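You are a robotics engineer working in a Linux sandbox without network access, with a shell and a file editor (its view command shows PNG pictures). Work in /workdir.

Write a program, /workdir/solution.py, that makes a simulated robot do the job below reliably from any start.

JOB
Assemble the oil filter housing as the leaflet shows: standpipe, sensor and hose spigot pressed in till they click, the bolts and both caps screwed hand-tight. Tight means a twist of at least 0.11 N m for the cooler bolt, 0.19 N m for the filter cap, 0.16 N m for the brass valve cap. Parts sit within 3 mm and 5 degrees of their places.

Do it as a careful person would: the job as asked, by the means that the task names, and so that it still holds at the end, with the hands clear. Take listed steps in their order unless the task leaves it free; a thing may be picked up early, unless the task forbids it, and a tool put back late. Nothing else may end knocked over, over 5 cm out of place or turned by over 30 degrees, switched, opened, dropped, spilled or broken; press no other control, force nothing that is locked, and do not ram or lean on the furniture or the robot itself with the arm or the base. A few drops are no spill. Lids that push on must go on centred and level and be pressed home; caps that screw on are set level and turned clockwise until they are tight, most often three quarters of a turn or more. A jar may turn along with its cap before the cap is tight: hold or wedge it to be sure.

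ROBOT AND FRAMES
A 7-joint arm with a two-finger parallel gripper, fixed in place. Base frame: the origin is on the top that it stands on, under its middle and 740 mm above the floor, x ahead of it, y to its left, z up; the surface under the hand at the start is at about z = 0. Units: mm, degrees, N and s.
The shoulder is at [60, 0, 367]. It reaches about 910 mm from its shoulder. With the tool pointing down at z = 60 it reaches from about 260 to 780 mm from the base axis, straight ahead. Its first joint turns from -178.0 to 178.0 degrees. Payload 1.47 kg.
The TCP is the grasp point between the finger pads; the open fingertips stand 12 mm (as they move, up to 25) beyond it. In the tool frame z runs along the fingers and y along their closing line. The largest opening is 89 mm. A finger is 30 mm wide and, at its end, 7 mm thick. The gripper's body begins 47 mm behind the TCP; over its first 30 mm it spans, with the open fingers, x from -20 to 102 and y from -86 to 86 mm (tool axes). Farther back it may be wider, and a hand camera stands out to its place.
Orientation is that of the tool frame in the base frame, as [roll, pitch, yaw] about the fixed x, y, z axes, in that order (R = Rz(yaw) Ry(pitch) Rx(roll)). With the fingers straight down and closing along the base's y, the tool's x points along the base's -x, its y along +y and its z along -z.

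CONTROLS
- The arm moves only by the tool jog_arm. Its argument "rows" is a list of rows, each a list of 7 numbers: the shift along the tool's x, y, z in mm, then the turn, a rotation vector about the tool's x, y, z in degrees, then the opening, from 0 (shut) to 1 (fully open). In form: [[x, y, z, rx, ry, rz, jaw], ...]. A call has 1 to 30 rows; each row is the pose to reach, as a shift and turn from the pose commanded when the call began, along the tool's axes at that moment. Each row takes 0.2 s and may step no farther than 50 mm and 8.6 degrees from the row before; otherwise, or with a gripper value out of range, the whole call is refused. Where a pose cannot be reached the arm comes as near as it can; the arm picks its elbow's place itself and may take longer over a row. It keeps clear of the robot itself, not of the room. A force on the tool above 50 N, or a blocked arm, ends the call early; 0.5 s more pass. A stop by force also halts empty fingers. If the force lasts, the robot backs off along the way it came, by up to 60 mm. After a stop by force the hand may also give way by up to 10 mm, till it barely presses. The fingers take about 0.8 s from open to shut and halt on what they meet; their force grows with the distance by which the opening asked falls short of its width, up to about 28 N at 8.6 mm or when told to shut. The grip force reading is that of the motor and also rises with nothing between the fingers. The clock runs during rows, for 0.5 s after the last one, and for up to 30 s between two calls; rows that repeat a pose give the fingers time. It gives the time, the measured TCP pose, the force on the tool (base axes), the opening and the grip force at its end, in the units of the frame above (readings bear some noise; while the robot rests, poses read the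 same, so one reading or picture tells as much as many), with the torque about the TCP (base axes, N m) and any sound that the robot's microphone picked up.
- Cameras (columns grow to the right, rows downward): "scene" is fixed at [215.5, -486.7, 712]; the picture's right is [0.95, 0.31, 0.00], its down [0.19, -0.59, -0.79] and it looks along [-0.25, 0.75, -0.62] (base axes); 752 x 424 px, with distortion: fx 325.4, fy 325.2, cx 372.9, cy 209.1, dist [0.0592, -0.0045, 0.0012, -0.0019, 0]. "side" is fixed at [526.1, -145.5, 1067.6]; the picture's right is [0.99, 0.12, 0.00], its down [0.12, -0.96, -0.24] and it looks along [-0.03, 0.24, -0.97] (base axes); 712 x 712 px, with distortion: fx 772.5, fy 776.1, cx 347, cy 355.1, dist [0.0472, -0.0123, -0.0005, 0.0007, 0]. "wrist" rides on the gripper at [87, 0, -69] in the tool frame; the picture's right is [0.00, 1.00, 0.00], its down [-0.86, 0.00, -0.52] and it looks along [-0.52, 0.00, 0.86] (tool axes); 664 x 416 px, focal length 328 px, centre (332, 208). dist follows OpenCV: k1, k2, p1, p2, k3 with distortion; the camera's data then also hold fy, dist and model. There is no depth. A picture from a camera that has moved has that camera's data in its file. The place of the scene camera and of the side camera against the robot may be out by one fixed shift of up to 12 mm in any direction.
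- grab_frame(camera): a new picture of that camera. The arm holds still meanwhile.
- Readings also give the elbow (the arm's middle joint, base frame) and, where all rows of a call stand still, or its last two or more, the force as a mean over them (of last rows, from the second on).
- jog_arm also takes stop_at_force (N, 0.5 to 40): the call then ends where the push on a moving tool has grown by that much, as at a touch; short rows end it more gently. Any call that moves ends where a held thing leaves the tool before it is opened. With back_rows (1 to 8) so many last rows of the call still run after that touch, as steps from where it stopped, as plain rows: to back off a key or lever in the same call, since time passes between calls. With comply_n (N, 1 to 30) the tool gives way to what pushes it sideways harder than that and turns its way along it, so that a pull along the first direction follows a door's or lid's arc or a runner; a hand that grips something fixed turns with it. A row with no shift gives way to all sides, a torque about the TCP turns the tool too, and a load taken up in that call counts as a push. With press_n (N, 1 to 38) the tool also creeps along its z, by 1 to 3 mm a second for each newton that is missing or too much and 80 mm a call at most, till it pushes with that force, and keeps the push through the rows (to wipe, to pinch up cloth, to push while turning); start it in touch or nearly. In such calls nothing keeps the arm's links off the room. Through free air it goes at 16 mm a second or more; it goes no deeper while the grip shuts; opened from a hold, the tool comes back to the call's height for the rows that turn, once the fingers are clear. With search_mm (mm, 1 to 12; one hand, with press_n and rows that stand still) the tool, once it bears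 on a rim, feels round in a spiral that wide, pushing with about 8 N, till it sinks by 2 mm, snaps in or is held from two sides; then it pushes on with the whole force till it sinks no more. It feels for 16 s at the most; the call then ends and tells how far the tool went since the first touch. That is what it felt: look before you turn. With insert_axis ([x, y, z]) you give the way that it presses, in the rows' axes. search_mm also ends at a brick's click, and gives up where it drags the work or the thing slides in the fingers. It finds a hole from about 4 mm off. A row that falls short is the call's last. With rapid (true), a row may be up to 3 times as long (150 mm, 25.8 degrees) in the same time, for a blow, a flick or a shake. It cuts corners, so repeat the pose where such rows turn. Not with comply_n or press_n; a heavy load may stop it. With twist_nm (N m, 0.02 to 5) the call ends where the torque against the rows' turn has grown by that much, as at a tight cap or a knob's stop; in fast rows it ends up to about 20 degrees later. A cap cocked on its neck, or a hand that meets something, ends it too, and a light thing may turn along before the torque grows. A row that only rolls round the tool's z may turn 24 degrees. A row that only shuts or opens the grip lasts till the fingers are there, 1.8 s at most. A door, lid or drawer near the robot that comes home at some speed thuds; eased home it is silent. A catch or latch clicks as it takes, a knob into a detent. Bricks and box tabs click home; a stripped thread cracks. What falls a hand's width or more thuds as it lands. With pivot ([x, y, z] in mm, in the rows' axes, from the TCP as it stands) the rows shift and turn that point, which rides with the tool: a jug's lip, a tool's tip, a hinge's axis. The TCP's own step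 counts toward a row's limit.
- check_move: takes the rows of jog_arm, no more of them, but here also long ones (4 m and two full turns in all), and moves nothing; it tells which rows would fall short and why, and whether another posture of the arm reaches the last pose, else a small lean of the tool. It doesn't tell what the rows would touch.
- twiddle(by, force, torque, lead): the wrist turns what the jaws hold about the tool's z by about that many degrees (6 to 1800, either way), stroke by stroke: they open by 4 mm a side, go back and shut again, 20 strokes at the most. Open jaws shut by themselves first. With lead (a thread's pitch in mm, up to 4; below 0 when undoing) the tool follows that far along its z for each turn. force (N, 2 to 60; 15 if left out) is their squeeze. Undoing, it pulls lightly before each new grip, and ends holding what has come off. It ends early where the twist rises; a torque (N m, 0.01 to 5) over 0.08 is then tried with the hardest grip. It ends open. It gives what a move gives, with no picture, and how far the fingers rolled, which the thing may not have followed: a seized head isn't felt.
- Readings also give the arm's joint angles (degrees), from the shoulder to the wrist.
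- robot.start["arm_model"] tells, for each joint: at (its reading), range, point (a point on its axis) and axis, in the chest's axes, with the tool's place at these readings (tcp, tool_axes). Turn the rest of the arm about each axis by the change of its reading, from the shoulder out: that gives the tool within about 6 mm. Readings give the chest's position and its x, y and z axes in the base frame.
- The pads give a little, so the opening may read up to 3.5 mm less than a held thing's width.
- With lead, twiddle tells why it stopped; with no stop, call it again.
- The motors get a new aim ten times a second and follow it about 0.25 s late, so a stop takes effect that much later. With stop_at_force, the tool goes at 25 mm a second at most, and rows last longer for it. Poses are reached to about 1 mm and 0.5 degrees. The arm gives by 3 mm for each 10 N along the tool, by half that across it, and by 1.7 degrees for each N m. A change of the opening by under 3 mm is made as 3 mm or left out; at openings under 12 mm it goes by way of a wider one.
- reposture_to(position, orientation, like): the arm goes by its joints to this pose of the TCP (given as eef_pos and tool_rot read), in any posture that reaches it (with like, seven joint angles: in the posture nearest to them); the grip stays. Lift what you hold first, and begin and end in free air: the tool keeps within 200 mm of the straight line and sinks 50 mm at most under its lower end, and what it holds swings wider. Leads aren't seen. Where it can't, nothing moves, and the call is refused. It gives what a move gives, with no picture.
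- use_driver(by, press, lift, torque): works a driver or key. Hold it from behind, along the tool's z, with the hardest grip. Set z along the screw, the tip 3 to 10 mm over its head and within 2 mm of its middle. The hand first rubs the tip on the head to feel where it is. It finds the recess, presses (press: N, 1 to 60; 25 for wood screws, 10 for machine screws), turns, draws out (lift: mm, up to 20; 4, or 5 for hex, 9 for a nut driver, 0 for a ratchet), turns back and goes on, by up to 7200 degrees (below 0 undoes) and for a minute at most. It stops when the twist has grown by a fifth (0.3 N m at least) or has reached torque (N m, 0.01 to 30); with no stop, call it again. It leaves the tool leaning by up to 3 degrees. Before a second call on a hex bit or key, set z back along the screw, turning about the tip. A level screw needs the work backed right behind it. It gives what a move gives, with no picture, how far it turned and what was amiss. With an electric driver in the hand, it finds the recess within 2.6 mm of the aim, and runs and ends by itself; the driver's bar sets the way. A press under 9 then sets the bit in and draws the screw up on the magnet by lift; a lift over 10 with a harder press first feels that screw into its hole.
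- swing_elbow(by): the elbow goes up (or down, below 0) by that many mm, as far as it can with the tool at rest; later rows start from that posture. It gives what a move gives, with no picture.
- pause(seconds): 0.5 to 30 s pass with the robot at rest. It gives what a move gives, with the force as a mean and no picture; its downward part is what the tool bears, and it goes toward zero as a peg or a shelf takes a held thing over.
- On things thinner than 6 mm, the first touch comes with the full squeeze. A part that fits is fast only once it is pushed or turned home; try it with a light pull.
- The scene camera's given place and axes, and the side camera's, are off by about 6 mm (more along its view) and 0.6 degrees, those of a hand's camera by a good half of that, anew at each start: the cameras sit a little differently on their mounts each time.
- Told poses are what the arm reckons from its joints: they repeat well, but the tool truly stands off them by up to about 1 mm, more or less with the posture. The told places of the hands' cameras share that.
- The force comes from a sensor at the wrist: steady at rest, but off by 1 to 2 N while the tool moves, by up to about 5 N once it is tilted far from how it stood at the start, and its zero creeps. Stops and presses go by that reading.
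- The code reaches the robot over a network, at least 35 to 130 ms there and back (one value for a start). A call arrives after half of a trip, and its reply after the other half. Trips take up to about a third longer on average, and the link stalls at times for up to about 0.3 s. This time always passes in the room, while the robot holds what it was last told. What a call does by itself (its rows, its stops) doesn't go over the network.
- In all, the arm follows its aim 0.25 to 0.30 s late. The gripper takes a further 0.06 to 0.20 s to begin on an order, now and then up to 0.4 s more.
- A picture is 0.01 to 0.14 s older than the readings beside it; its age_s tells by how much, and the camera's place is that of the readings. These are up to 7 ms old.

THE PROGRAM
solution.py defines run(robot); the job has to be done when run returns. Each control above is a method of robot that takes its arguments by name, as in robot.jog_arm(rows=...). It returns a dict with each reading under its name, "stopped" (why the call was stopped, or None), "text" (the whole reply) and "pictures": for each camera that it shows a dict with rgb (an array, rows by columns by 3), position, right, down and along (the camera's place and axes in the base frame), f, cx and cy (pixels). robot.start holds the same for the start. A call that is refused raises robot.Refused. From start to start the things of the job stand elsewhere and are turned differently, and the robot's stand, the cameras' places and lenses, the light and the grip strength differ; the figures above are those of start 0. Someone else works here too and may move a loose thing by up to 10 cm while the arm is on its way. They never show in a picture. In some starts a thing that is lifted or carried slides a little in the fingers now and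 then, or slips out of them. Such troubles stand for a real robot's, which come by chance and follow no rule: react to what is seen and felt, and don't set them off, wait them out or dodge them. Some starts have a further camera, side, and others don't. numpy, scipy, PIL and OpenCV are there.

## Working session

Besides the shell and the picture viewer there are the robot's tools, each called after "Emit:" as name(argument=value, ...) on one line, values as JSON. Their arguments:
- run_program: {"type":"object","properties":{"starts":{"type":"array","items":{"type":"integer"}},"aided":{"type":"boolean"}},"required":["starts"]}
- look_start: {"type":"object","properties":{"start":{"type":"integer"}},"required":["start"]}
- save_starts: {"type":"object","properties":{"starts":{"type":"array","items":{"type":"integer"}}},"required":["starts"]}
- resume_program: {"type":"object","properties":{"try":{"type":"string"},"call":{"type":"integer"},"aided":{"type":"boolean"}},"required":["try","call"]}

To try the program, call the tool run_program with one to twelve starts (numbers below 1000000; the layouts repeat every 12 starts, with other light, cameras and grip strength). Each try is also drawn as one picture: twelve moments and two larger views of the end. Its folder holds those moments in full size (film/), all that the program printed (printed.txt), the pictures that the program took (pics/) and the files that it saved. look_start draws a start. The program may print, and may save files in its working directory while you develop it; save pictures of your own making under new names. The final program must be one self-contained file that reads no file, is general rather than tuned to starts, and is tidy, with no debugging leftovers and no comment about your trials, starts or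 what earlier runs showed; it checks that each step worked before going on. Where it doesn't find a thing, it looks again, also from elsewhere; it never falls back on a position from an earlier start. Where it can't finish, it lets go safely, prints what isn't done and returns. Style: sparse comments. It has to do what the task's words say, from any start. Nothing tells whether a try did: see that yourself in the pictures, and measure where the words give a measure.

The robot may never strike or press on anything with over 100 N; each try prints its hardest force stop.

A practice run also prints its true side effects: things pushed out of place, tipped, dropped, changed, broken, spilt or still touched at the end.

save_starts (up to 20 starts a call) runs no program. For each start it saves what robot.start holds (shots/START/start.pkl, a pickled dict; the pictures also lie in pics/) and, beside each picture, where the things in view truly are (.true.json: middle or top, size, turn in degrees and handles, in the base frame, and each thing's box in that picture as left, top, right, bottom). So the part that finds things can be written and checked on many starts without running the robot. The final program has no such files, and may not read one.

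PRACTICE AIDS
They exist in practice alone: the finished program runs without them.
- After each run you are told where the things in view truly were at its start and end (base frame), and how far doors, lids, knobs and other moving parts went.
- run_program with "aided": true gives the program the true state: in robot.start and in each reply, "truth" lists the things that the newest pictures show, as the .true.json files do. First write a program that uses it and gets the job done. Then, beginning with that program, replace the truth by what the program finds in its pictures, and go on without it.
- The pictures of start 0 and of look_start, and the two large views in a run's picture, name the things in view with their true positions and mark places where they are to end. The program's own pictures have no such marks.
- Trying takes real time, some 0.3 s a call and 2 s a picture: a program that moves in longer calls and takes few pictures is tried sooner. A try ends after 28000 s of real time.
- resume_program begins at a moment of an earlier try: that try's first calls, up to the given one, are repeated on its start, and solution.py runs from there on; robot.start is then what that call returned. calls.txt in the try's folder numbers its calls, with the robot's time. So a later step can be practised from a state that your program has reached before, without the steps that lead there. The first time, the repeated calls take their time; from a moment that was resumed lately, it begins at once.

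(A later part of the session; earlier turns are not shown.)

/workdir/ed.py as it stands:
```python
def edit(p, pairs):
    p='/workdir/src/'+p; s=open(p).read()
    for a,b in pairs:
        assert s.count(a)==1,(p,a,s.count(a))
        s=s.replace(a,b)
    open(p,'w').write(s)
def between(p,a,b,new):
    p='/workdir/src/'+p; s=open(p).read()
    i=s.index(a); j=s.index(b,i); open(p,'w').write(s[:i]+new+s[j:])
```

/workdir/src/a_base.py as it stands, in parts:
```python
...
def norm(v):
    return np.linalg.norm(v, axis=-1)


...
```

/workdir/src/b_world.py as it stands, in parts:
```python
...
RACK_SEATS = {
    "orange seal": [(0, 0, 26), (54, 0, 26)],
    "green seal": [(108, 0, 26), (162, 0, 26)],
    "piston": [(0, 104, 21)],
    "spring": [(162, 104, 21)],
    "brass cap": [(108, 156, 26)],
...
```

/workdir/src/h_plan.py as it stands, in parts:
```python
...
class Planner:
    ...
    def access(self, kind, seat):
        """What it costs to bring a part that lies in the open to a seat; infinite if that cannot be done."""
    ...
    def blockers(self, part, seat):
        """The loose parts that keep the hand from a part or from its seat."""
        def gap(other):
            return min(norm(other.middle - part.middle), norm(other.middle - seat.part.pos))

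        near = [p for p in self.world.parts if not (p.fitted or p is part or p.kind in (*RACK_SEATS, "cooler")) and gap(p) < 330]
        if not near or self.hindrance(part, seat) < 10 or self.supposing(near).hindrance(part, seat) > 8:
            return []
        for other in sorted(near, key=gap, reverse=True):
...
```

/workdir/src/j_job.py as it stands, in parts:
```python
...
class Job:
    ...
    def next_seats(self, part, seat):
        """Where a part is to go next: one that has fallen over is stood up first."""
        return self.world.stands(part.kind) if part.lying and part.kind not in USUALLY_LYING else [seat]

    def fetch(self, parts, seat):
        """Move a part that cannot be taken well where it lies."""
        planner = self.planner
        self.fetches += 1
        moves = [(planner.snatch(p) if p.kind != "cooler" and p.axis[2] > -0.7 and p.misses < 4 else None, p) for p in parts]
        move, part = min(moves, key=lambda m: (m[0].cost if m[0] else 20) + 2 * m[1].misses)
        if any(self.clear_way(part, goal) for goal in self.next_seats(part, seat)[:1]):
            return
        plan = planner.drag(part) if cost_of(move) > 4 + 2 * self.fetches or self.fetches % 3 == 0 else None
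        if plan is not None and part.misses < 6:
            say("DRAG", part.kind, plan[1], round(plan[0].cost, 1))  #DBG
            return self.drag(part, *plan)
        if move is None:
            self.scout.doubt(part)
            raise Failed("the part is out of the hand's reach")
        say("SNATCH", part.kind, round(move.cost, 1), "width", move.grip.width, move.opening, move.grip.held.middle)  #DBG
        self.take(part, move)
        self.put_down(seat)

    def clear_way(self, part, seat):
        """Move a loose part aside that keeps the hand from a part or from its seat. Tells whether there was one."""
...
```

```bash
cd /workdir && export OMP_NUM_THREADS=1 && python3 - <<'E'
from ed import *
edit('src/h_plan.py',[
('''        def gap(other):
            return min(norm(other.middle - part.middle), norm(other.middle - seat.part.pos))

        near = [p for p in self.world.parts if not (p.fitted or p is part or p.kind in (*RACK_SEATS, "cooler")) and gap(p) < 330]
''','''        def gap(other):
            return min(2 * norm(other.middle - part.middle), norm(other.middle - seat.part.pos) if barred else np.inf)

        barred = not part.lying or self.access(part.kind, seat) > 10
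        near = [p for p in self.world.parts if not (p.fitted or p is part or p.kind in (*RACK_SEATS, "cooler")) and gap(p) < 330]
''')])
edit('src/j_job.py',[
('''        if any(self.clear_way(part, goal) for goal in self.next_seats(part, seat)[:1]):
''','''        if self.fetches > 1 and any(self.clear_way(part, goal) for goal in self.next_seats(part, seat)[:1]):
''')])
E
cat t_rand.py; head -20 t_plan.py; python3 build.py && time python3 t_seq.py
```

```text
exec(open('/workdir/t_seq.py').read().split("def one(L):\n    T=")[0])
RANGE={'bolt':(-150,440,-260,270),'cooler':(-420,0,-240,150),'filter':(-320,20,-190,180),'filter cap':(-460,-120,-150,280),'sensor':(-90,420,-220,160),'spigot':(-50,380,-210,160),'standpipe':(-110,420,-260,170)}
def scatter(w,seed):
    rng=np.random.default_rng(seed); old=[p for p in w.parts if p.kind in RANGE]; w.parts=[p for p in w.parts if p.kind not in RANGE]
    for p in sorted(old,key=lambda p:-p.radius):
        x0,x1,y0,y1=RANGE[p.kind]
        for _ in range(2000):
            c=w.housing.at([rng.uniform(x0,x1),rng.uniform(y0,y1),0]); yaw=rng.uniform(0,360)
            R=frame(heading(yaw,(rng.choice([-12,15]) if p.kind=='bolt' else LYING[p.kind])),UP) if p.kind in USUALLY_LYING else turn(UP*yaw)
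            floor=LEDGE if w.floor(c)==LEDGE and p.kind in('bolt','sensor','spigot') else 0
            q=resting(p.kind,c,p.length/2,R,floor); b=q.balls(); pts=b[:,:3]@q.R.T+q.pos+UP*.5
            if p.kind=='cooler': pts=np.vstack([pts,pts*(1,1,0)+UP*40]); rad=4.5
            else: rad=b[:,3]
            if not 190<norm((c-SHOULDER)[:2])<(835 if p.kind!='filter cap' else 760): continue
            if w.leaflet is not None and w.leaflet.local(c)[1]>0 and abs(w.leaflet.local(c)[0])<230: continue
            if STAND[0].distance(c*(1,1,0)+UP*80)<35: continue
            if min((s.distance(pts)-rad).min() for s in w.solids())>-0.3: break
        w.parts.append(q)
def one(seed):
    T=time.process_time(); job,w,out=make(seed%12); scatter(w,seed); pl=job.planner; FakeArm.rng=np.random.default_rng(seed)
    drag=job.drag
    def drag2(p,m,shift):
        s=pl.snatch(p) if p.kind!='cooler' else None; where=w.housing.local(p.middle).round(); r=norm((p.middle-SHOULDER)[:2]); drag(p,m,shift); out[-1]=f'[DRAG {p.kind} at {where} r{r:.0f} snatch {s and round(s.cost,1)} shift {(w.housing.R.T@shift).round()[:2]}]'
    job.drag=drag2
    try: play(job,w,out,ORDER)
    except Exception as e: out.append(f'CRASH {e!r}')
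    bad=[o for o in out if any(k in o for k in('DRAG','FAIL','LOOP','CRASH','NO OVER','ASIDE'))]
    if any('FAIL' in o or 'LOOP' in o for o in bad): bad.append('left: '+' '.join(f'{p.kind}{w.housing.local(p.middle).round()}r{norm((p.middle-SHOULDER)[:2]):.0f}' for p in w.parts if not p.fitted))
    return f'{seed} L{seed%12} ({time.process_time()-T:.0f}s) fetches {sum(">" in o for o in out)} '+' '.join(bad)
if __name__=='__main__':
    from multiprocessing import Pool
    seeds=range(int(sys.argv[1]),int(sys.argv[2])) if sys.argv[1]!='-' else [int(a) for a in sys.argv[2:]]
    for l in Pool(2).imap(one,seeds): print(l,flush=True)
exec(open('/workdir/dev.py').read())
W=pickle.load(open('v/worlds.pkl','rb'))
class FakeArm: q=np.array([20,0,0,110,0,70,0.]); rng=np.random.default_rng(0)
def lean(m): return round(angle(m.grip.held.axis,-UP))
def one(L):
    w=mkworld(W[L]); pl=Planner(FakeArm,w); out=[]; T=time.process_time()
    for kind in ('orange seal','green seal','cooler','bolt','sensor','spigot','standpipe','piston','spring','brass cap','filter','filter cap'):
        seats=seats_of(w,kind); parts=w.loose(kind); row=[]
        for part in parts:
            ms=[pl.pick(part,s) for s in (seats if kind=='bolt' else seats[:1])]
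            row.append('/'.join(f'{m.cost:.0f}@{lean(m)}' if m else '--' for m in ms))
        out.append(f'{kind[:3]+kind[-2:]} '+' '.join(row))
        for part,seat in zip(parts,seats):
            w.parts.remove(part); seat.part.fitted=True; seat.part.pos[2]=HEIGHTS[kind][1]; w.parts.append(seat.part)
    return f'{L} ({time.process_time()-T:.0f}s) '+' | '.join(out)
if __name__=='__main__':
    from multiprocessing import Pool
    for l in Pool(2).imap(one,[int(a) for a in sys.argv[1:]] or range(12)): print(l,flush=True)
2736 lines
0 (46s) oraal:4(p2) oraal:4(p2) greal:3(p2) greal:4(p2) cooer:0(p0) bollt:3 bollt:2(s2,j11,a360) bollt:4(s1,j-15,a360) bollt:5(s1,j-8,a360) bollt:5(s1,j-5,a360) senor:2> senor:5(p0) DRAG spigot [-12.21  27.4    0.  ] tilt 37 filer:1 [ASIDE]> DRAG spigot [-12.21  27.4    0.  ] tilt 37 spiot:4> spiot:3(p0) stape:6(p1) pison:3(n1,a360) sprng:4(n2,a360) braap:1(s1,j-20,a360) filer:1(p1) filap:1(s1,j-15,a360)
1 (24s) oraal:4(p2) oraal:4(p2) greal:3(p2) greal:3(p2) cooer:3(p1) bollt:3(s2,j-2,a360) bollt:2> bollt:7(s2,j9,a360) bollt:6(s2,j-5,a360) bollt:5(s2,j-6,a360) senor:6(p1) spiot:3> spiot:3(p1) stape:3(p1) pison:3(n2,a360) sprng:3(n2,a360) braap:1(s2,j-17,a360) filer:1(p1) filap:1(s2,j-20,a360)
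2 (23s) oraal:4(p2) oraal:4(p2) greal:3(p2) greal:4(p2) cooer:3(p0) bollt:3 bollt:2(s1,j-5,a360) bollt:6(s1,j-18,a360) bollt:6(s1,j-18,a360) bollt:2> bollt:3(s1,j-4,a360) senor:5(p0) spiot:4> spiot:3(p0) stape:4> stape:4(p1) pison:3(n1,a360) sprng:3(n2,a360) braap:1(s1,j-21,a360) filer:2(p1) filap:3(s1,j-21,a360)
3 (21s) oraal:4(p2) oraal:4(p2) greal:3(p2) greal:3(p2) cooer:1(p1) bollt:4 bollt:2(s2,j11,a360) bollt:4(s1,j-13,a360) bollt:5(s1,j-4,a360) bollt:5> bollt:4(s2,j0,a360) senor:3> senor:5(p1) spiot:7(p1) stape:5(p1) pison:3(n2,a360) sprng:2(n2,a360) braap:1(s2,j-19,a360) filer:1(p1) filap:3(s2,j-21,a360)
4 (36s) oraal:4(p2) oraal:4(p2) greal:3(p2) greal:3(p2) cooer:0(p0) bollt:5 bollt:2(s2,j-4,a360) bollt:3> bollt:5(s1,j-12,a360) DRAG bolt [-15.83 -47.43   0.  ] tilt 32 bollt:4> bollt:5(s1,j-8,a360) senor:3 [ASIDE]> bollt:5> bollt:5(s2,j1,a360) senor:5(p0) spiot:2> spiot:4(p0) stape:4(p1) pison:3(n1,a360) sprng:3(n2,a360) braap:1(s1,j-22,a360) filer:1(p1) filap:2(s1,j-19,a360)
5 (18s) oraal:4(p2) oraal:4(p2) greal:3(p2) greal:3(p2) cooer:1(p0) bollt:4 bollt:2(s2,j-53,a360) bollt:5(s2,j2,a360) bollt:5(s1,j-2,a360) bollt:2> bollt:4(s2,j9,a360) senor:2> senor:5(p1) spiot:4(p0) stape:5(p1) pison:3(n2,a360) sprng:2(n2,a360) braap:1(s2,j-22,a360) filer:1(p1) filap:1(s1,j-22,a360)
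6 (19s) oraal:4(p2) oraal:4(p2) greal:3(p2) greal:3(p2) cooer:3(p1) bollt:5 bollt:2(s2,j-1,a360) bollt:5(s2,j4,a360) bollt:5(s1,j-9,a360) bollt:3> bollt:5(s2,j1,a360) senor:2> senor:6(p1) spiot:4(p1) stape:5(p2) pison:4(n3,a360) sprng:3(n4,a360) braap:1(s3,j-22,a360) filer:1(p2) filap:1(s3,j-21,a360)
7 (22s) oraal:4(p2) oraal:4(p2) greal:3(p2) greal:3(p2) cooer:1(p0) bollt:4 bollt:2(s2,j-2,a360) bollt:7(s1,j-10,a360) bollt:3> bollt:5(s1,j-14,a360) bollt:4> bollt:4(s2,j-1,a360) senor:2> senor:5(p1) spiot:4(p0) stape:4> stape:4(p2) pison:4(n2,a360) sprng:3(n3,a360) braap:1(s2,j-10,a360) filer:1(p2) filap:1(s2,j-21,a360)
8 (23s) oraal:4(p2) oraal:4(p2) greal:3(p2) greal:3(p2) cooer:1(p1) bollt:6 bollt:2(s2,j-58,a360) bollt:7(s2,j7,a360) bollt:7(s2,j-7,a360) bollt:3> bollt:5(s2,j-3,a360) senor:6(p1) spiot:3> spiot:4(p1) stape:2> stape:4(p3) pison:4(n3,a360) sprng:3(n4,a360) braap:1(s3,j-5,a360) filer:2(p4) filap:3(s7,j-21,a90)
9 (30s) oraal:4(p2) oraal:4(p2) greal:3(p2) greal:3(p2) cooer:2(p0) bollt:5 bollt:2(s2,j6,a360) bollt:6(s2,j2,a360) bollt:4> bollt:5(s2,j8,a360) bollt:5> bollt:5(s1,j-5,a360) senor:4> senor:5(p0) spiot:3> spiot:3(p0) stape:3> stape:4(p1) pison:3(n1,a360) sprng:3(n2,a360) braap:0(s1,j-21,a360) filer:1(p1) filap:2> filap:1(s1,j-29,a360)
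10 (20s) oraal:4(p2) oraal:4(p2) greal:3(p2) greal:3(p2) cooer:0(p1) bollt:5 bollt:2(s2,j-45,a360) bollt:7(s2,j-9,a360) bollt:3> bollt:5(s2,j7,a360) bollt:4> bollt:5(s2,j4,a360) senor:6(p1) spiot:3> spiot:4(p1) stape:7(p1) pison:5(n3,a360) sprng:4(n8,a70) braap:1(s7,j6,a70) filer:1(p1) filap:3(s2,j-25,a360)
11 (29s) oraal:4(p2) oraal:4(p2) greal:3(p2) greal:4(p2) cooer:1(p0) bollt:3> bollt:4 bollt:2(s2,j2,a360) bollt:4> bollt:6(s1,j-15,a360) bollt:6> bollt:4(s2,j-2,a360) DRAG bolt [-74.25  10.55   0.  ] tilt 0 bollt:3> bollt:4(s1,j-12,a360) senor:2> senor:5(p0) spiot:4(p0) stape:3(p0) pison:3(n1,a360) sprng:3(n2,a360) braap:1(s1,j-25,a360) filer:1(p0) filap:1(s2,j-2,a360)Traceback (most recent call last):
  File "<stdin>", line 2, in <module>
  File "/workdir/ed.py", line 2, in edit
    p='/workdir/src/'+p; s=open(p).read()
                           ~~~~^^^
FileNotFoundError: [Errno 2] No such file or directory: '/workdir/src/src/h_plan.py'

real	2m47.023s
user	5m8.713s
sys	0m2.223s
```

```bash
cd /workdir && export OMP_NUM_THREADS=1 && python3 - <<'E' && python3 build.py && time python3 t_seq.py 0 4 11 9
from ed import *
edit('h_plan.py',[
('''        def gap(other):
            return min(norm(other.middle - part.middle), norm(other.middle - seat.part.pos))

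        near = [p for p in self.world.parts if not (p.fitted or p is part or p.kind in (*RACK_SEATS, "cooler")) and gap(p) < 330]
''','''        def gap(other):
            return min(2 * norm(other.middle - part.middle), norm(other.middle - seat.part.pos) if barred else np.inf)

        barred = not part.lying or self.access(part.kind, seat) > 10
        near = [p for p in self.world.parts if not (p.fitted or p is part or p.kind in (*RACK_SEATS, "cooler")) and gap(p) < 330]
''')])
edit('j_job.py',[
('''        if any(self.clear_way(part, goal) for goal in self.next_seats(part, seat)[:1]):
''','''        if self.fetches > 1 and any(self.clear_way(part, goal) for goal in self.next_seats(part, seat)[:1]):
''')])
E
```

```text
2737 lines
0 (19s) oraal:4(p2) oraal:4(p2) greal:3(p2) greal:4(p2) cooer:0(p0) bollt:3 bollt:2(s2,j11,a360) bollt:4(s1,j-15,a360) bollt:5(s1,j-8,a360) bollt:5(s1,j-5,a360) senor:2> senor:5(p0) DRAG spigot [-20.35  45.67   0.  ] tilt 36 spiot:4> spiot:3(p0) stape:5(p1) pison:3(n1,a360) sprng:4(n2,a360) braap:1(s1,j-20,a360) filer:1(p1) filap:1(s1,j-15,a360)
4 (25s) oraal:4(p2) oraal:4(p2) greal:3(p2) greal:3(p2) cooer:0(p0) bollt:5 bollt:2(s2,j-4,a360) bollt:3> bollt:5(s1,j-12,a360) bollt:5> bollt:5(s1,j-8,a360) DRAG bolt [ 9.88 49.01  0.  ] tilt 0 bollt:4(s2,j1,a360) senor:3> senor:5(p0) spiot:2> spiot:4(p0) stape:4(p1) pison:3(n1,a360) sprng:3(n2,a360) braap:1(s1,j-22,a360) filer:1(p1) filap:2(s1,j-19,a360)
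11 (27s) oraal:4(p2) oraal:4(p2) greal:3(p2) greal:4(p2) cooer:1(p0) bollt:3> bollt:4 bollt:2(s2,j2,a360) bollt:5> bollt:6(s1,j-15,a360) bollt:5> bollt:4(s2,j-2,a360) DRAG bolt [-74.25  10.55   0.  ] tilt 0 bollt:3> bollt:4(s1,j-12,a360) senor:2> senor:5(p0) spiot:4(p0) stape:3(p0) pison:3(n1,a360) sprng:3(n2,a360) braap:1(s1,j-25,a360) filer:1(p0) filap:1(s2,j-2,a360)
9 (29s) oraal:4(p2) oraal:4(p2) greal:3(p2) greal:3(p2) cooer:2(p0) bollt:5 bollt:2(s2,j6,a360) bollt:6(s2,j2,a360) bollt:4> bollt:5(s2,j8,a360) bollt:5> bollt:5(s1,j-5,a360) senor:4> senor:5(p0) spiot:3> spiot:3(p0) stape:3> stape:4(p1) pison:3(n1,a360) sprng:3(n2,a360) braap:0(s1,j-21,a360) filer:1(p1) filap:2> filap:1(s1,j-29,a360)
real	0m54.733s
user	1m39.625s
sys	0m0.983s
```

```bash
cd /workdir && cat src/c_motion.py
```

```text
# ---------------------------------------------------------------- the arm's shape and paths

# The arm with all joints at zero.
JOINT_POINTS = np.array([[60, 0, 367], [60, 0, 367], [60, 0, 660], [112.5, 0, 660],
                         [35, 0, 1002.5], [35, 0, 1002.5], [-41, 0, 1099.5]])
JOINT_AXES = np.array([UP, EY, UP, EY, UP, EY, UP])
TCP_AT_ZERO = np.array([-41, 0, 1249.5])
TOOL_AT_ZERO = np.diag([-1.0, -1.0, 1.0])
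JOINT_LOW = np.array([-171, -45, -168, 27, -168, -55, -168.0])
JOINT_HIGH = np.array([171, 112, 168, 173, 168, 128, 168.0])
SHOULDER = JOINT_POINTS[0]
OPEN = 88.8
CAMERA_AT = np.array([87.0, 0.0, -69.0])
CAMERA_AXES = frame((-0.517, 0, 0.856), EY)

# Link, ball centre with all joints at zero, radius.
ARM_BALLS = np.array([
    (0, 60, -25, 367, 60), (0, 60, 25, 367, 60),
    (1, 60, 85, 367, 60), (1, 60, 90, 425, 54), (1, 60, 75, 480, 54), (1, 60, 20, 510, 54), (1, 60, 0, 550, 52),
    (2, 70, 0, 595, 52), (2, 112, 30, 660, 58), (2, 112, -15, 660, 58), (2, 95, 25, 625, 54),
    (3, 112, -70, 660, 58), (3, 75, -75, 700, 50), (3, 38, -65, 738, 52), (3, 35, 0, 738, 54),
    (3, 35, 0, 780, 50), (3, 35, 0, 820, 50),
    (4, 35, 0, 850, 49), (4, 35, -35, 885, 43), (4, 35, -60, 922, 40), (4, 35, -62, 962, 42), (4, 35, -55, 1002, 50),
    (5, 35, -10, 1002, 52), (5, 35, 28, 1002, 52), (5, -5, 8, 1002, 52), (5, -43, 0, 995, 53),
    (5, -41, 0, 1035, 47), (5, -41, 0, 1068, 44),
], float)
ARM_LINKS = ARM_BALLS[:, 0].astype(int)


def tip_of(gap):
    """How far the fingertips stand beyond the TCP."""
    return float(np.sqrt(55 ** 2 - (gap / 2 - 8.9) ** 2) - 30)


@functools.lru_cache(maxsize=256)
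def finger_balls(gap):
    tip, inner = tip_of(gap), gap / 2
    out = [(x, inner + 3.5, tip - z, 3.5) for x in np.linspace(-12, 12, 5) for z in (3.5, 9, 15, 22, 30, 38)]
    out += [(x, inner + y, tip - 1, 1) for x in np.linspace(-14, 14, 5) for y in (1, 6)]
    out += [(x, inner + y, tip - z, 1) for x in (-14.5, 14.5) for y in (1, 6) for z in (5, 10, 16)]
    out += [(x, inner + 9, tip - z, 4.5) for x in (-6, 0, 6) for z in (15, 22, 29, 36)]
    out += [(x, inner + 8, tip - 45, 9) for x in (-8, 8)]
    knuckle = np.array([inner + 9, tip - 45])
    corner = np.array([np.interp(gap, (0, 27, OPEN), (44, 55, 76)), np.interp(gap, (0, 27, OPEN), (-50, -54, -75))])
    for share in (0.35, 0.7, 1.0):
        out.append((0, *(knuckle + share * (corner - knuckle)), 13))
    out.append((0, *(corner + (40, -90)) / 2, 14))
    out = np.array(out)
    return np.vstack([out, out * (1, -1, 1, 1)])


BODY_BALLS = np.array(
    [(x, y, -57, 12) for x in (-10, 10) for y in (-38, -19, 0, 19, 38)]
    + [(x, y, z, 18) for x in (-18, 18) for y in (-35, -12, 12, 35) for z in (-72, -95)]
    + [(0, y, z, 40) for y in (-15, 15) for z in (-115, -140)]
    + [(0, 0, -172, 42), (0, -44, -168, 16)]
    + [(-47, y, z, 16) for y in (-9, 9) for z in (-89, -106)]
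    + [(93, 0, -81, 25), (70, 0, -102, 14), (50, 0, -113, 14)], float)


def hand_balls(gap, load=None):
    """Balls of the hand in the tool's frame; load is a part with its pose in that frame."""
    out = [finger_balls(gap), BODY_BALLS]
    if load is not None:
        b = load.balls()
        out.append(np.column_stack([b[:, :3] @ load.R.T + load.pos, b[:, 3]]))
    return np.vstack(out)


def hand_clearance(p, R, balls, solids, limit=12.0):
    """The least clearance of the hand at each of several poses."""
    points = balls[:, :3] @ np.swapaxes(R, -1, -2) + p[..., None, :]
    return clearance(points, balls[:, 3], solids + [COLUMN], limit).min(-1)


def about(axis, degrees):
    a = np.radians(degrees)[..., None, None]
    K = np.cross(np.eye(3), axis)
    return np.eye(3) + np.sin(a) * K + (1 - np.cos(a)) * (K @ K)


def links(q):
    """Turn and shift of each link from its place at zero, for rows of joint angles."""
    R, t = np.tile(np.eye(3), (len(q), 1, 1)), np.zeros((len(q), 3))
    turns, shifts = [], []
    for i in range(7):
        pivot = R @ JOINT_POINTS[i] + t
        R = R @ about(JOINT_AXES[i], q[:, i])
        t = pivot - R @ JOINT_POINTS[i]
        turns.append(R)
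        shifts.append(t)
    return np.stack(turns, 1), np.stack(shifts, 1)


def tool_pose(q):
    R, t = links(np.atleast_2d(q))
    return R[:, 6] @ TCP_AT_ZERO + t[:, 6], R[:, 6] @ TOOL_AT_ZERO


def arm_points(R, t):
    return (R[:, ARM_LINKS] @ ARM_BALLS[:, 1:4, None])[..., 0] + t[:, ARM_LINKS]


def apart(a, b):
    """How far the arm beyond its shoulder stands from one posture in the other."""
    first, second = arm_points(*links(np.array([a, b])))
    return norm(first - second)[ARM_LINKS > 1].max()


def arm_clearance(q, solids, hand=None, limit=30.0):
    """The least clearance of the arm, and of the hand if given, for rows of joint angles."""
    R, t = links(q)
    points = arm_points(R, t)
    radii = ARM_BALLS[:, 4]
    out = clearance(points, radii, solids, limit).min(1)
    low, far = ARM_LINKS < 2, ARM_LINKS > 3
    own = norm(points[:, far, None] - points[:, None, low]) - radii[far, None] - radii[low]
    out = np.minimum(out, own.min((1, 2)) + 14)
    out = np.minimum(out, (COLUMN.distance(points[:, far]) - radii[far]).min(1) + 6)
    p, T = R[:, 6] @ TCP_AT_ZERO + t[:, 6], R[:, 6] @ TOOL_AT_ZERO
    bulk = np.array([(93, 0, -81, 25), (0, 45, -65, 40), (0, -45, -65, 40), (0, 0, -120, 55), (0, 0, 0, 40)])
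    near = ARM_LINKS < 4
    body = bulk[:, :3] @ np.swapaxes(T, 1, 2) + p[:, None]
    own = norm(body[:, :, None] - points[:, None, near]) - bulk[:, 3, None] - radii[near]
    out = np.minimum(out, own.min((1, 2)) + 5)
    return out if hand is None else np.minimum(out, hand_clearance(p, T, hand, solids, limit))


def postures(p, R, step=4.0):
    """The postures that reach each pose, sampled along joint 7: angles (n, k, 7) and cost (n, k)."""
    q7 = np.tile(np.arange(JOINT_LOW[6], JOINT_HIGH[6] + 1, step), 2)
    side = np.repeat([1.0, -1.0], len(q7) // 2)
    R6 = (R @ TOOL_AT_ZERO)[:, None] @ about(UP, -q7)
    span = p[:, None] - R6 @ (TCP_AT_ZERO - JOINT_POINTS[5]) - SHOULDER
    upper, fore = JOINT_POINTS[3] - SHOULDER, JOINT_POINTS[4] - JOINT_POINTS[3]
    bend = (norm(span) ** 2 - upper @ upper - fore @ fore) / (2 * norm(upper) * norm(fore))
    q4 = np.arccos(np.clip(bend, -1, 1)) + np.arctan2(upper[0], upper[2]) - np.arctan2(fore[0], fore[2])
    s4, c4 = np.sin(q4), np.cos(q4)
    beta = np.arctan2(c4 * upper[0] - s4 * upper[2] + fore[0], s4 * upper[0] + c4 * upper[2] + fore[2])
    n, y6 = unit(span), R6[..., 1]
    along = (n * y6).sum(-1)
    across = y6 - along[..., None] * n
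    sb, cb = np.sin(beta)[..., None], np.cos(beta)[..., None]
    c = -cb[..., 0] * along / (np.abs(sb[..., 0]) * np.maximum(norm(across), 1e-6))
    across = unit(across)
    m = c[..., None] * across + (side * np.sqrt(np.maximum(0, 1 - c * c)))[..., None] * np.cross(n, across)
    z4 = cb * n + np.abs(sb) * m
    x4 = (n - cb * z4) / sb
    y4 = np.cross(z4, x4)
    x3, z3 = c4[..., None] * x4 + s4[..., None] * z4, c4[..., None] * z4 - s4[..., None] * x4
    q5 = np.arctan2(-(y6 * x4).sum(-1), (y6 * y4).sum(-1))
    q6 = np.arctan2((R6[..., 2] * np.cross(y6, z4)).sum(-1), (R6[..., 2] * z4).sum(-1))
    both = []
    for s in (1, -1):
        both.append(np.stack([np.arctan2(s * z3[..., 1], s * z3[..., 0]), s * np.arccos(np.clip(z3[..., 2], -1, 1)),
                              np.arctan2(s * y4[..., 2], -s * x3[..., 2]), q4, q5, q6,
                              np.broadcast_to(np.radians(q7), q4.shape)], -1))
    q = np.degrees(np.concatenate(both, 1))
    room = np.minimum(q - JOINT_LOW, JOINT_HIGH - q)
    valid = np.tile((np.abs(bend) < 1) & (np.abs(c) < 1), 2) & (room.min(-1) > 0)
    level = unit(np.cross(UP, n))
    swivel = np.tile(np.degrees(np.arccos(np.clip((y4 * level).sum(-1), -1, 1))), 2)
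    cost = ((swivel / 45) ** 2 + (q[..., 2] / 90) ** 2 + (q[..., 4] / 130) ** 2
            + (np.maximum(0, 1 - room / (20, 20, 25, 14, 25, 20, 30)) ** 2).sum(-1) * 2)
    return q, np.where(valid, cost, np.inf)


def follow(q, p, R):
    """The postures nearest to rows of joint angles that reach the given poses, and their misses."""
    q = np.array(np.atleast_2d(q), float)
    for _ in range(7):
        T, t = links(q)
        tcp = T[:, 6] @ TCP_AT_ZERO + t[:, 6]
        error = np.hstack([(p - tcp) / 300, np.radians(turn_of(R @ np.swapaxes(T[:, 6] @ TOOL_AT_ZERO, 1, 2)))])
        axes = (T @ JOINT_AXES[:, :, None])[..., 0]
        arms = tcp[:, None] - (T @ JOINT_POINTS[:, :, None])[..., 0] - t
        J = np.concatenate([np.cross(axes, arms) / 300, axes], 2)
        move = (J @ np.linalg.solve(np.swapaxes(J, 1, 2) @ J + 3e-4 * np.eye(6), error[..., None]))[..., 0]
        q += np.degrees(move * np.minimum(1, 0.3 / (np.abs(move).max(1, keepdims=True) + 1e-9)))
    return q, norm(error) * 300


def within_limits(q):
    return ((q > JOINT_LOW - 1) & (q < JOINT_HIGH + 1)).all(-1)


def travel(a, b):
    return norm((b - a) * (1, 1, 0.7, 0.8, 0.5, 0.5, 0.35))


def line_posture(points, R, solids, near=None, extra=None):
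    """The best posture from which the tool can follow the points at one orientation.

    Returns the joint angles at each point and a cost, or None.
    """
    q, cost = (a[0] for a in postures(points[-1][None], R[None], 3.0))
    if near is not None:
        cost = cost + travel(near, q) / 200
    if extra is not None:
        cost = cost + extra(q)
    order = np.argsort(cost)[:min(70, np.isfinite(cost).sum())]
    if not len(order):
        return None
    q, cost = q[order], cost[order]
    room = arm_clearance(q, solids)
    keep = np.flatnonzero(room > 2)
    keep = keep[np.argsort((cost + (30 - room) / 15)[keep])[:12]]
    if not len(keep):
        return None
    chain, cost, room = [q[keep]], cost[keep], room[keep]
    for p in points[-2::-1]:
        q, miss = follow(chain[0], p, R)
        cost = np.where((miss < 1) & within_limits(q), cost + (np.abs(q - chain[0]).max(1) / 40) ** 2, np.inf)
        room = np.minimum(room, arm_clearance(q, solids))
        chain.insert(0, q)
    cost = np.where(room > 2, cost + (30 - room) / 15, np.inf)
    i = cost.argmin()
    return (np.array(chain)[:, i], float(cost[i])) if np.isfinite(cost[i]) else None


class Router:
    """Finds a chain of straight moves in joint space that keeps the arm and hand off the solids."""

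    def __init__(self, solids, hand, rng, margin):
        self.solids, self.hand, self.rng, self.margin = solids, hand, rng, margin
        self.ends = self.slack = self.low = None

    def fits(self, q):
        off = np.stack([travel(end, q) for end in self.ends], 1)
        need = np.minimum(self.margin, (self.slack + off * 0.6).min(1))
        return (arm_clearance(q, self.solids, self.hand, self.margin + 1) >= need) & (
            self.lowest(q) >= np.minimum(HEADROOM + 4, (self.low + off * 0.6).min(1)))

    def lowest(self, q):
        p, R = tool_pose(q)
        return (R[:, 2] @ self.hand[:, :3].T - self.hand[:, 3]).min(1) + p[:, 2]

    def reach(self, a, b):
        """The share of the way from a to b that is free."""
        share = np.linspace(0, 1, int(travel(a, b) / 1.6) + 2)[1:]
        for i in range(0, len(share), 24):
            ok = self.fits(a + share[i:i + 24, None] * (b - a))
            if not ok.all():
                return max(0.0, share[i + ok.argmin()] - 2 * share[0])
        return 1.0

    def free(self, a, b):
        return self.fits(a + np.linspace(0.1, 0.9, 7)[:, None] * (b - a)).all() and self.reach(a, b) == 1

    def raised(self, q, height):
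        p, R = tool_pose(q)
        inward = unit((SHOULDER - p[0]) * (1, 1, 0)) * (0.5 if q[3] < 60 else 0)
        return np.clip(follow(q, p + (UP + inward) * height, R)[0][0], JOINT_LOW, JOINT_HIGH)

    def route(self, start, goal, rounds=600):
        self.ends = np.array([start, goal])
        self.slack = arm_clearance(self.ends, self.solids, self.hand, self.margin + 1) - 1.5
        self.low = self.lowest(self.ends) - 3
        if self.free(start, goal):
            return [start, goal]
        for height in (40, 90, 160):
            for way in ([self.raised((start + goal) / 2, height)],
                        [self.raised(start, height), self.raised(goal, height)]):
                path = [start, *way, goal]
                if all(self.free(a, b) for a, b in zip(path, path[1:])):
                    return self.shorten(path)
        return self.grow(start, goal, rounds)

    def grow(self, start, goal, rounds):
        trees = [([start], [-1]), ([goal], [-1])]

        def extend(tree, target, most):
            nodes, parents = tree
            i = int(travel(np.array(nodes), target).argmin())
            full = min(1.0, most / (travel(nodes[i], target) + 1e-6))
            end = nodes[i] + (target - nodes[i]) * full
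            share = self.reach(nodes[i], end)
            if share * travel(nodes[i], end) < 2 and share < 1:
                return 0.0
            nodes.append(nodes[i] + (end - nodes[i]) * share)
            parents.append(i)
            return share * full

        for n in range(rounds):
            one, other = trees[n % 2], trees[1 - n % 2]
            if n < 4:
                target = self.raised(one[0][0], 120 if n < 2 else 250)
            else:
                centre = start + (goal - start) * self.rng.random()
                target = np.clip(centre + self.rng.normal(0, 25 + 50 * self.rng.random(), 7), JOINT_LOW, JOINT_HIGH)
            if extend(one, target, 50) and extend(other, one[0][-1], 1e4) == 1:
                halves = []
                for nodes, parents in trees:
                    i, half = len(nodes) - 1, []
                    while i >= 0:
                        half.append(nodes[i])
                        i = parents[i]
                    halves.append(half)
                return self.shorten(halves[0][::-1] + halves[1][1:])
        return None

    def shorten(self, path):
        for _ in range(3):
            out, i = [path[0]], 0
            while i < len(path) - 1:
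                i = next(j for j in range(len(path) - 1, i, -1) if j == i + 1 or self.free(path[i], path[j]))
                out.append(path[i])
            for i in range(1, len(out) - 1):
                for share in (0.6, 0.3):
                    q = out[i] + ((out[i - 1] + out[i + 1]) / 2 - out[i]) * share
                    if self.free(out[i - 1], q) and self.free(q, out[i + 1]):
                        out[i] = q
                        break
            path = out
        return path
```

```bash
cd /workdir && export OMP_NUM_THREADS=1 && (timeout 1500 python3 t_rand.py 0 60 > /tmp/rand.txt 2>&1 &) ; cat src/d_vision.py
```

```text
# ---------------------------------------------------------------- fitting outlines to pictures

class Outline:
    """Points on a thing's edges in its own frame, with the edges' directions and the way out.

    Across each edge the picture map named in looks falls outward; a name with "?" may also rise.
    """

    def __init__(self, points, tangents, outward, looks):
        self.points = np.asarray(points, float)
        self.tangents = np.broadcast_to(tangents, self.points.shape)
        self.outward = np.broadcast_to(outward, self.points.shape)
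        self.looks = np.broadcast_to(np.asarray(looks, "U8"), len(self.points))

    def __add__(self, other):
        return Outline(*(np.concatenate([getattr(self, k), getattr(other, k)])
                         for k in ("points", "tangents", "outward", "looks")))

    def __len__(self):
        return len(self.points)

    def only(self, keep):
        return Outline(self.points[keep], self.tangents[keep], self.outward[keep], self.looks[keep])

    def seen(self, view, pos, R):
        """Pixels and outward normals in the picture."""
        points = self.points @ R.T + pos
        pixels = view.project(points)
        t = unit(view.project(points + self.tangents @ R.T * 0.3) - pixels)
        normals = np.column_stack([t[:, 1], -t[:, 0]])
        out = view.project(points + self.outward @ R.T * 0.3) - pixels
        return pixels, normals * np.where((normals * out).sum(1) < 0, -1, 1)[:, None]


def join(outlines):
    return sum(outlines[1:], outlines[0])


def circle(centre, radius, look, count=24):
    out = ring(count)
    return Outline(np.asarray(centre) + out * radius, np.cross(UP, out), out, look)


def segment(a, b, outward, look, count):
    a, b = np.asarray(a, float), np.asarray(b, float)
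    return Outline(a + ((np.arange(count) + 0.5) / count)[:, None] * (b - a), unit(b - a), outward, look)


def rectangle(low, high, z, look, inset=10.0, spacing=8.0):
    (x0, y0), (x1, y1) = low, high
    nx, ny = int((x1 - x0) / spacing), int((y1 - y0) / spacing)
    return join([segment((x0 + inset, y, z), (x1 - inset, y, z), s * EY, look, nx) for y, s in ((y0, -1), (y1, 1))]
                + [segment((x, y0 + inset, z), (x, y1 - inset, z), s * EX, look, ny) for x, s in ((x0, -1), (x1, 1))])


def steps_across(view, outline, pixels, normals, width):
    """The fall of each point's map over one pixel, at offsets along its normal."""
    offsets = np.linspace(-width, width, 2 * int(np.ceil(width * 3)) + 1)
    falls = np.zeros((len(pixels), len(offsets)))
    for look in set(outline.looks):
        i = outline.looks == look
        at = (pixels[i, None] + offsets[:, None] * normals[i, None]).astype(np.float32)
        half = (0.6 * normals[i, None]).astype(np.float32)
        image = view.map(look.rstrip("?"))
        inner, outer = (map_coordinates(image, np.moveaxis((at + s * half)[..., ::-1], -1, 0), order=1, mode="nearest")
                        for s in (-1, 1))
        falls[i] = np.abs(inner - outer) if look.endswith("?") else inner - outer
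    return offsets, falls


def find_edges(view, outline, pos, R, width):
    """The picture's edge next to each point: pixels, normals and weights from 0 to 1."""
    pixels, normals = outline.seen(view, pos, R)
    offsets, falls = steps_across(view, outline, pixels, normals, width)
    j = (falls * (1 - 0.4 * (offsets / width) ** 2)).argmax(1)
    rows, k = np.arange(len(j)), np.clip(j, 1, len(offsets) - 2)
    near = np.clip(k[:, None] + np.arange(-3, 4), 0, len(offsets) - 1)
    share = np.maximum(falls[rows[:, None], near] - 0.6 * falls[rows, k, None], 0) + 1e-9
    shift = (share * offsets[near]).sum(1) / share.sum(1)
    weight = np.clip((falls[rows, k] - 0.015) / 0.06, 0, 1) * (j == k)
    return pixels + shift[:, None] * normals, normals, weight


def visible(view, outline, pos, R, solids):
    points = outline.points @ R.T + pos
    keep = view.shows(view.project(points))
    if keep.any() and solids:
        keep[keep] = ~hidden(points[keep], view.eye, solids)
    return outline.only(keep)


def fit_outline(views, outline_for, pose_of, spread, widths, solids=()):
    """Fit the numbers x of pose_of(x) so that the outline lies on the pictures' edges.

    x starts at zero, and spread tells how far each number may be off.
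    """
    x = np.zeros(len(spread))
    spread = np.asarray(spread, float)
    for width in widths:
        pos, R = pose_of(x)
        marks = []
        for view in views:
            outline = visible(view, outline_for(view, pos, R), pos, R, solids)
            if len(outline):
                marks.append((view, outline.points, *find_edges(view, outline, pos, R, width)))
        if not marks:
            break

        def misses(x):
            pos, R = pose_of(x)
            return np.concatenate([((v.project(p @ R.T + pos) - e) * n).sum(1) for v, p, e, n, _ in marks])

        weight = np.concatenate([m[4] for m in marks])
        miss = misses(x)
        J = np.column_stack([(misses(x + d) - miss) / 0.01 for d in np.eye(len(x)) * 0.01])
        move = np.zeros(len(x))
        for scale in (width, width / 2, width / 3, width / 4):
            w = weight / (1 + ((miss + J @ move) / max(scale, 0.5)) ** 2) / max(width / 2, 1.0) ** 2
            move = -np.linalg.solve(J.T @ (J * w[:, None]) + np.diag(spread ** -2), J.T @ (w * miss) + x / spread ** 2)
        x = x + move
    return x


def support(view, outline, pos, R, solids=(), width=1.0, full=0.08):
    """How well the picture bears out the visible outline, from 0 to 1, and the share that is visible."""
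    shown = visible(view, outline, pos, R, solids)
    if len(shown) < 6:
        return 0.0, 0.0
    _, falls = steps_across(view, shown, *shown.seen(view, pos, R), width)
    return float(np.clip(falls.max(1) / full, 0, 1).mean()), len(shown) / len(outline)


def level_pose(pos, R):
    """pose_of for a shift and a turn about the vertical."""
    return lambda x: (pos + x[:3], turn(UP * x[3]) @ R)


def best_shift(view, outline, pos, R, reach, solids=()):
    """The level shift within reach that lays the outline best on the picture's edges."""
    outline = visible(view, outline, pos, R, solids)
    if len(outline) < 6:
        return np.zeros(3)
    step = max(0.8, reach / 12)
    shifts = level_grid((-reach, -reach), (reach + 0.1, reach + 0.1), step, 0).reshape(-1, 3)
    _, normals = outline.seen(view, pos, R)
    pixels = view.project((outline.points @ R.T + pos)[None] + shifts[:, None])
    half = normals * max(1.0, step * view.focal[0] / norm(pos - view.eye))
    total = np.zeros(len(shifts))
    for look in set(outline.looks):
        i = outline.looks == look
        image = view.map(look.rstrip("?"))
        inner, outer = (cv2.remap(image, (pixels[:, i] + s * half[i]).astype(np.float32), None, cv2.INTER_LINEAR,
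                                  borderMode=cv2.BORDER_REPLICATE) for s in (-1, 1))
        total += np.tanh((np.abs(inner - outer) if look.endswith("?") else inner - outer) / 0.2).sum(1)
    return shifts[total.argmax()]


# ---------------------------------------------------------------- housing, rack and leaflet

def spots(view, look, grid, radius, full=0.15):
    """How much each point of a level grid looks like a spot of that size."""
    size = radius / (grid[0, 1, 0] - grid[0, 0, 0])
    image, seen = view.flatten(view.map(look), grid)
    return np.clip((blur(image, size * 0.6) - blur(image, size * 2)) / full, -0.5, 1) * seen


def find_pattern(marks, grid, yaws):
    """The place at which the maps are highest at their points, and its score."""
    step = grid[0, 1, 0] - grid[0, 0, 0]
    pad, (h, w) = int(280 / step), grid.shape[:2]
    marks = [(np.pad(image, pad), np.array(points, float)[:, :2]) for image, points in marks]
    best = (-1e9, None)
    for yaw in yaws:
        total = np.zeros((h, w), np.float32)
        for image, points in marks:
            for u, v in np.round(points @ turn(UP * yaw)[:2, :2].T / step).astype(int) + pad:
                total += image[v:v + h, u:u + w]
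        i = np.unravel_index(total.argmax(), total.shape)
        if total[i] > best[0]:
            best = (float(total[i]), Place(grid[i][:2], yaw))
    return best


def spot_rack(view):
    grid = level_grid((-850, -900), (980, 900), 4, 36)
    marks = [(spots(view, look, grid, radius, 0.25), RACK_SEATS[kind]) for kind, look, radius in
             (("orange seal", "orange", 10), ("green seal", "green", 9), ("spring", "blue", 7), ("brass cap", "yellow", 14))]
    score, place = find_pattern(marks, grid, range(0, 360, 3))
    return score / 6, place


def spot_housing(view, guess):
    grid = level_grid(guess.origin - 220, guess.origin + 220, 2, DECK)
    ports = sum((HOLES[k] for k in ("orange seal", "green seal", "sensor", "spigot")), [])
    marks = [(spots(view, "dark", grid, 9, 0.25), ports), (spots(view, "dark", grid, 5, 0.25), HOLES["bolt"]),
             (spots(view, "light", grid, 22, 0.1) / 2, [(0, 0), (10, -50), (-50, -55), (-100, 0), (0, 25), (55, 0)])]
    score, place = find_pattern(marks, grid, guess.yaw + np.arange(-40, 40, 1.5))
    return score / 13, place


def housing_outline():
    holes = [circle((x, y, DECK), r, "dark", 32 if r > 8 else 20) for x, y, r in sum(HOLES.values(), [])]
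    return join(holes + [circle((*BORE, DECK), 7.4, "dark")])


def register(view, outline, place, reach, yaws, solids):
    """The pose near a place at which a level outline lies best on one picture: quality, position, rotation."""
    middle, found = outline.points.mean(0), []
    for yaw in yaws:
        R = turn(UP * (place.yaw + yaw))
        pos = place.at(middle) - R @ middle
        pose_of = level_pose(pos + best_shift(view, outline, pos, R, reach, solids), R)
        pos, R = pose_of(fit_outline([view], lambda *_: outline, pose_of, (5, 5, 5, 3), (4, 2.5, 1.5, 1.2), solids))
        quality, share = support(view, outline, pos, R, solids)
        found.append((quality * min(1.0, share / 0.4), pos, R))
    return max(found, key=lambda f: f[0])


def calibrate(views, housing, solids):
    """Fit the hand camera's mount and the housing's place together to several pictures of the holes."""
    outline, mount = housing_outline(), np.zeros(6)
    for reach, yaws in ((14, (0, -2, 2)), (3, (0,))):
        marks = []
        for view in views:
            view.remount(mount)
            quality, pos, R = register(view, outline, housing, reach, yaws, solids)
            if quality > 0.93:
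                shown = visible(view, outline, pos, R, solids)
                marks.append((view, shown.points, *find_edges(view, shown, pos, R, 1.2)))
        if len(marks) < 3:
            raise Failed("the housing's holes are not seen")

        def misses(x):
            place, drifts = Place(housing.origin + x[6:9], housing.yaw + x[9]), x[10:].reshape(-1, 3)
            out = [x[:3] / 4, x[3:6] / 0.4, x[8:9] / 0.5, x[10:] / 0.35]
            for (view, points, edges, normals, weight), drift in zip(marks, drifts):
                view.remount(x[:6])
                out.append(((view.project(place.at(points) + drift) - edges) * normals).sum(1) * weight)
            return np.concatenate(out)

        x = least_squares(misses, np.zeros(10 + 3 * len(marks)), max_nfev=12).x
        say("calibration", x[:10], len(marks), round(np.std(misses(x)), 2), round(np.std(x[10:]), 2))  #DBG
        mount, housing = x[:6], Place(housing.origin[:2] + x[6:8], housing.yaw + x[9])
    return mount, housing


def rack_outline():
    holes = [(x, 52, 4.3) for x in (0, 54, 108, 162)] + [(54, 104, 6.3), (108, 104, 8.3), (0, 156, 7.3)]
    return (join([circle((x, y, RACK_TOP), r, "dark") for x, y, r in holes])
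            + rectangle((-27, -27), (189, 183), RACK_TOP - 1, "yellow", spacing=12))


def fit_rack(views, rack, solids, reach=16):
    """The rack's place from a near guess, and how well the pictures bear it out."""
    outline = rack_outline()
    view = max(views, key=lambda v: len(visible(v, outline, rack.origin, rack.R, solids)) / norm(v.eye - rack.origin) ** 0.3)
    best = (-1.0, rack)
    for yaw in rack.yaw + np.array([0, -3, 3]):
        R = turn(UP * yaw)
        pos = rack.at([81, 78, 0]) - R @ (81, 78, 0)
        pose_of = level_pose(pos + best_shift(view, outline, pos, R, reach, solids), R)
        pos, R = pose_of(fit_outline(views, lambda *_: outline, pose_of, (5, 5, 0.3, 3), (5, 3, 2, 1.5), solids))
        holes = outline.only(outline.looks == "dark")
        quality = support(view, holes, pos, R, solids)[0]
        if quality > best[0]:
            best = (quality, Place(pos[:2], yaw_of(R[:, 0])))
    return best


def leaflet_outline():
    w, up = LEAFLET[0] / 2, turn(-EX * LEAFLET_LEAN) @ UP
    return join([segment((-w, 0, 1), (w, 0, 1), -EY, "light", 24)]
                + [segment((s * w, 0, 1), s * w * EX + up * 170, s * EX, "light", 10) for s in (-1, 1)])


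def find_leaflet(views, housing, solids):
    """The middle of the leaflet's foot and its yaw, or None."""
    outline = leaflet_outline()
    shifts = housing.at(level_grid((-330, 70), (200, 330), 6, 0).reshape(-1, 3))
    best = (0.0, None)
    for yaw in housing.yaw + np.arange(-30, 31, 2):
        R = turn(UP * yaw)
        total, count = np.zeros((len(shifts), len(outline))), np.zeros((len(shifts), len(outline)))
        for view in views:
            inner, outer = (view.project(shifts[:, None] + (outline.points + s * 5 * outline.outward) @ R.T)
                            for s in (-1, 1))
            seen = view.shows(inner) & view.shows(outer)
            a, b = (cv2.remap(view.map("light"), p.astype(np.float32), None, cv2.INTER_LINEAR) for p in (inner, outer))
            total += np.clip((a - b) / 0.4, -0.3, 1) * seen
            count += seen
        score = (total / (count + 0.3)).mean(1)
        if score.max() > best[0]:
            best = (float(score.max()), Place(shifts[score.argmax()][:2], yaw))
    print("leaflet score", round(best[0], 2))  #DBG
    if best[0] < 0.38:
        return None
    pose_of = level_pose(best[1].origin, best[1].R)
    pos, R = pose_of(fit_outline(views, lambda *_: outline, pose_of, (6, 6, 0.3, 2), (5, 3), solids))
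    return Place(pos[:2], yaw_of(R[:, 0]))
```

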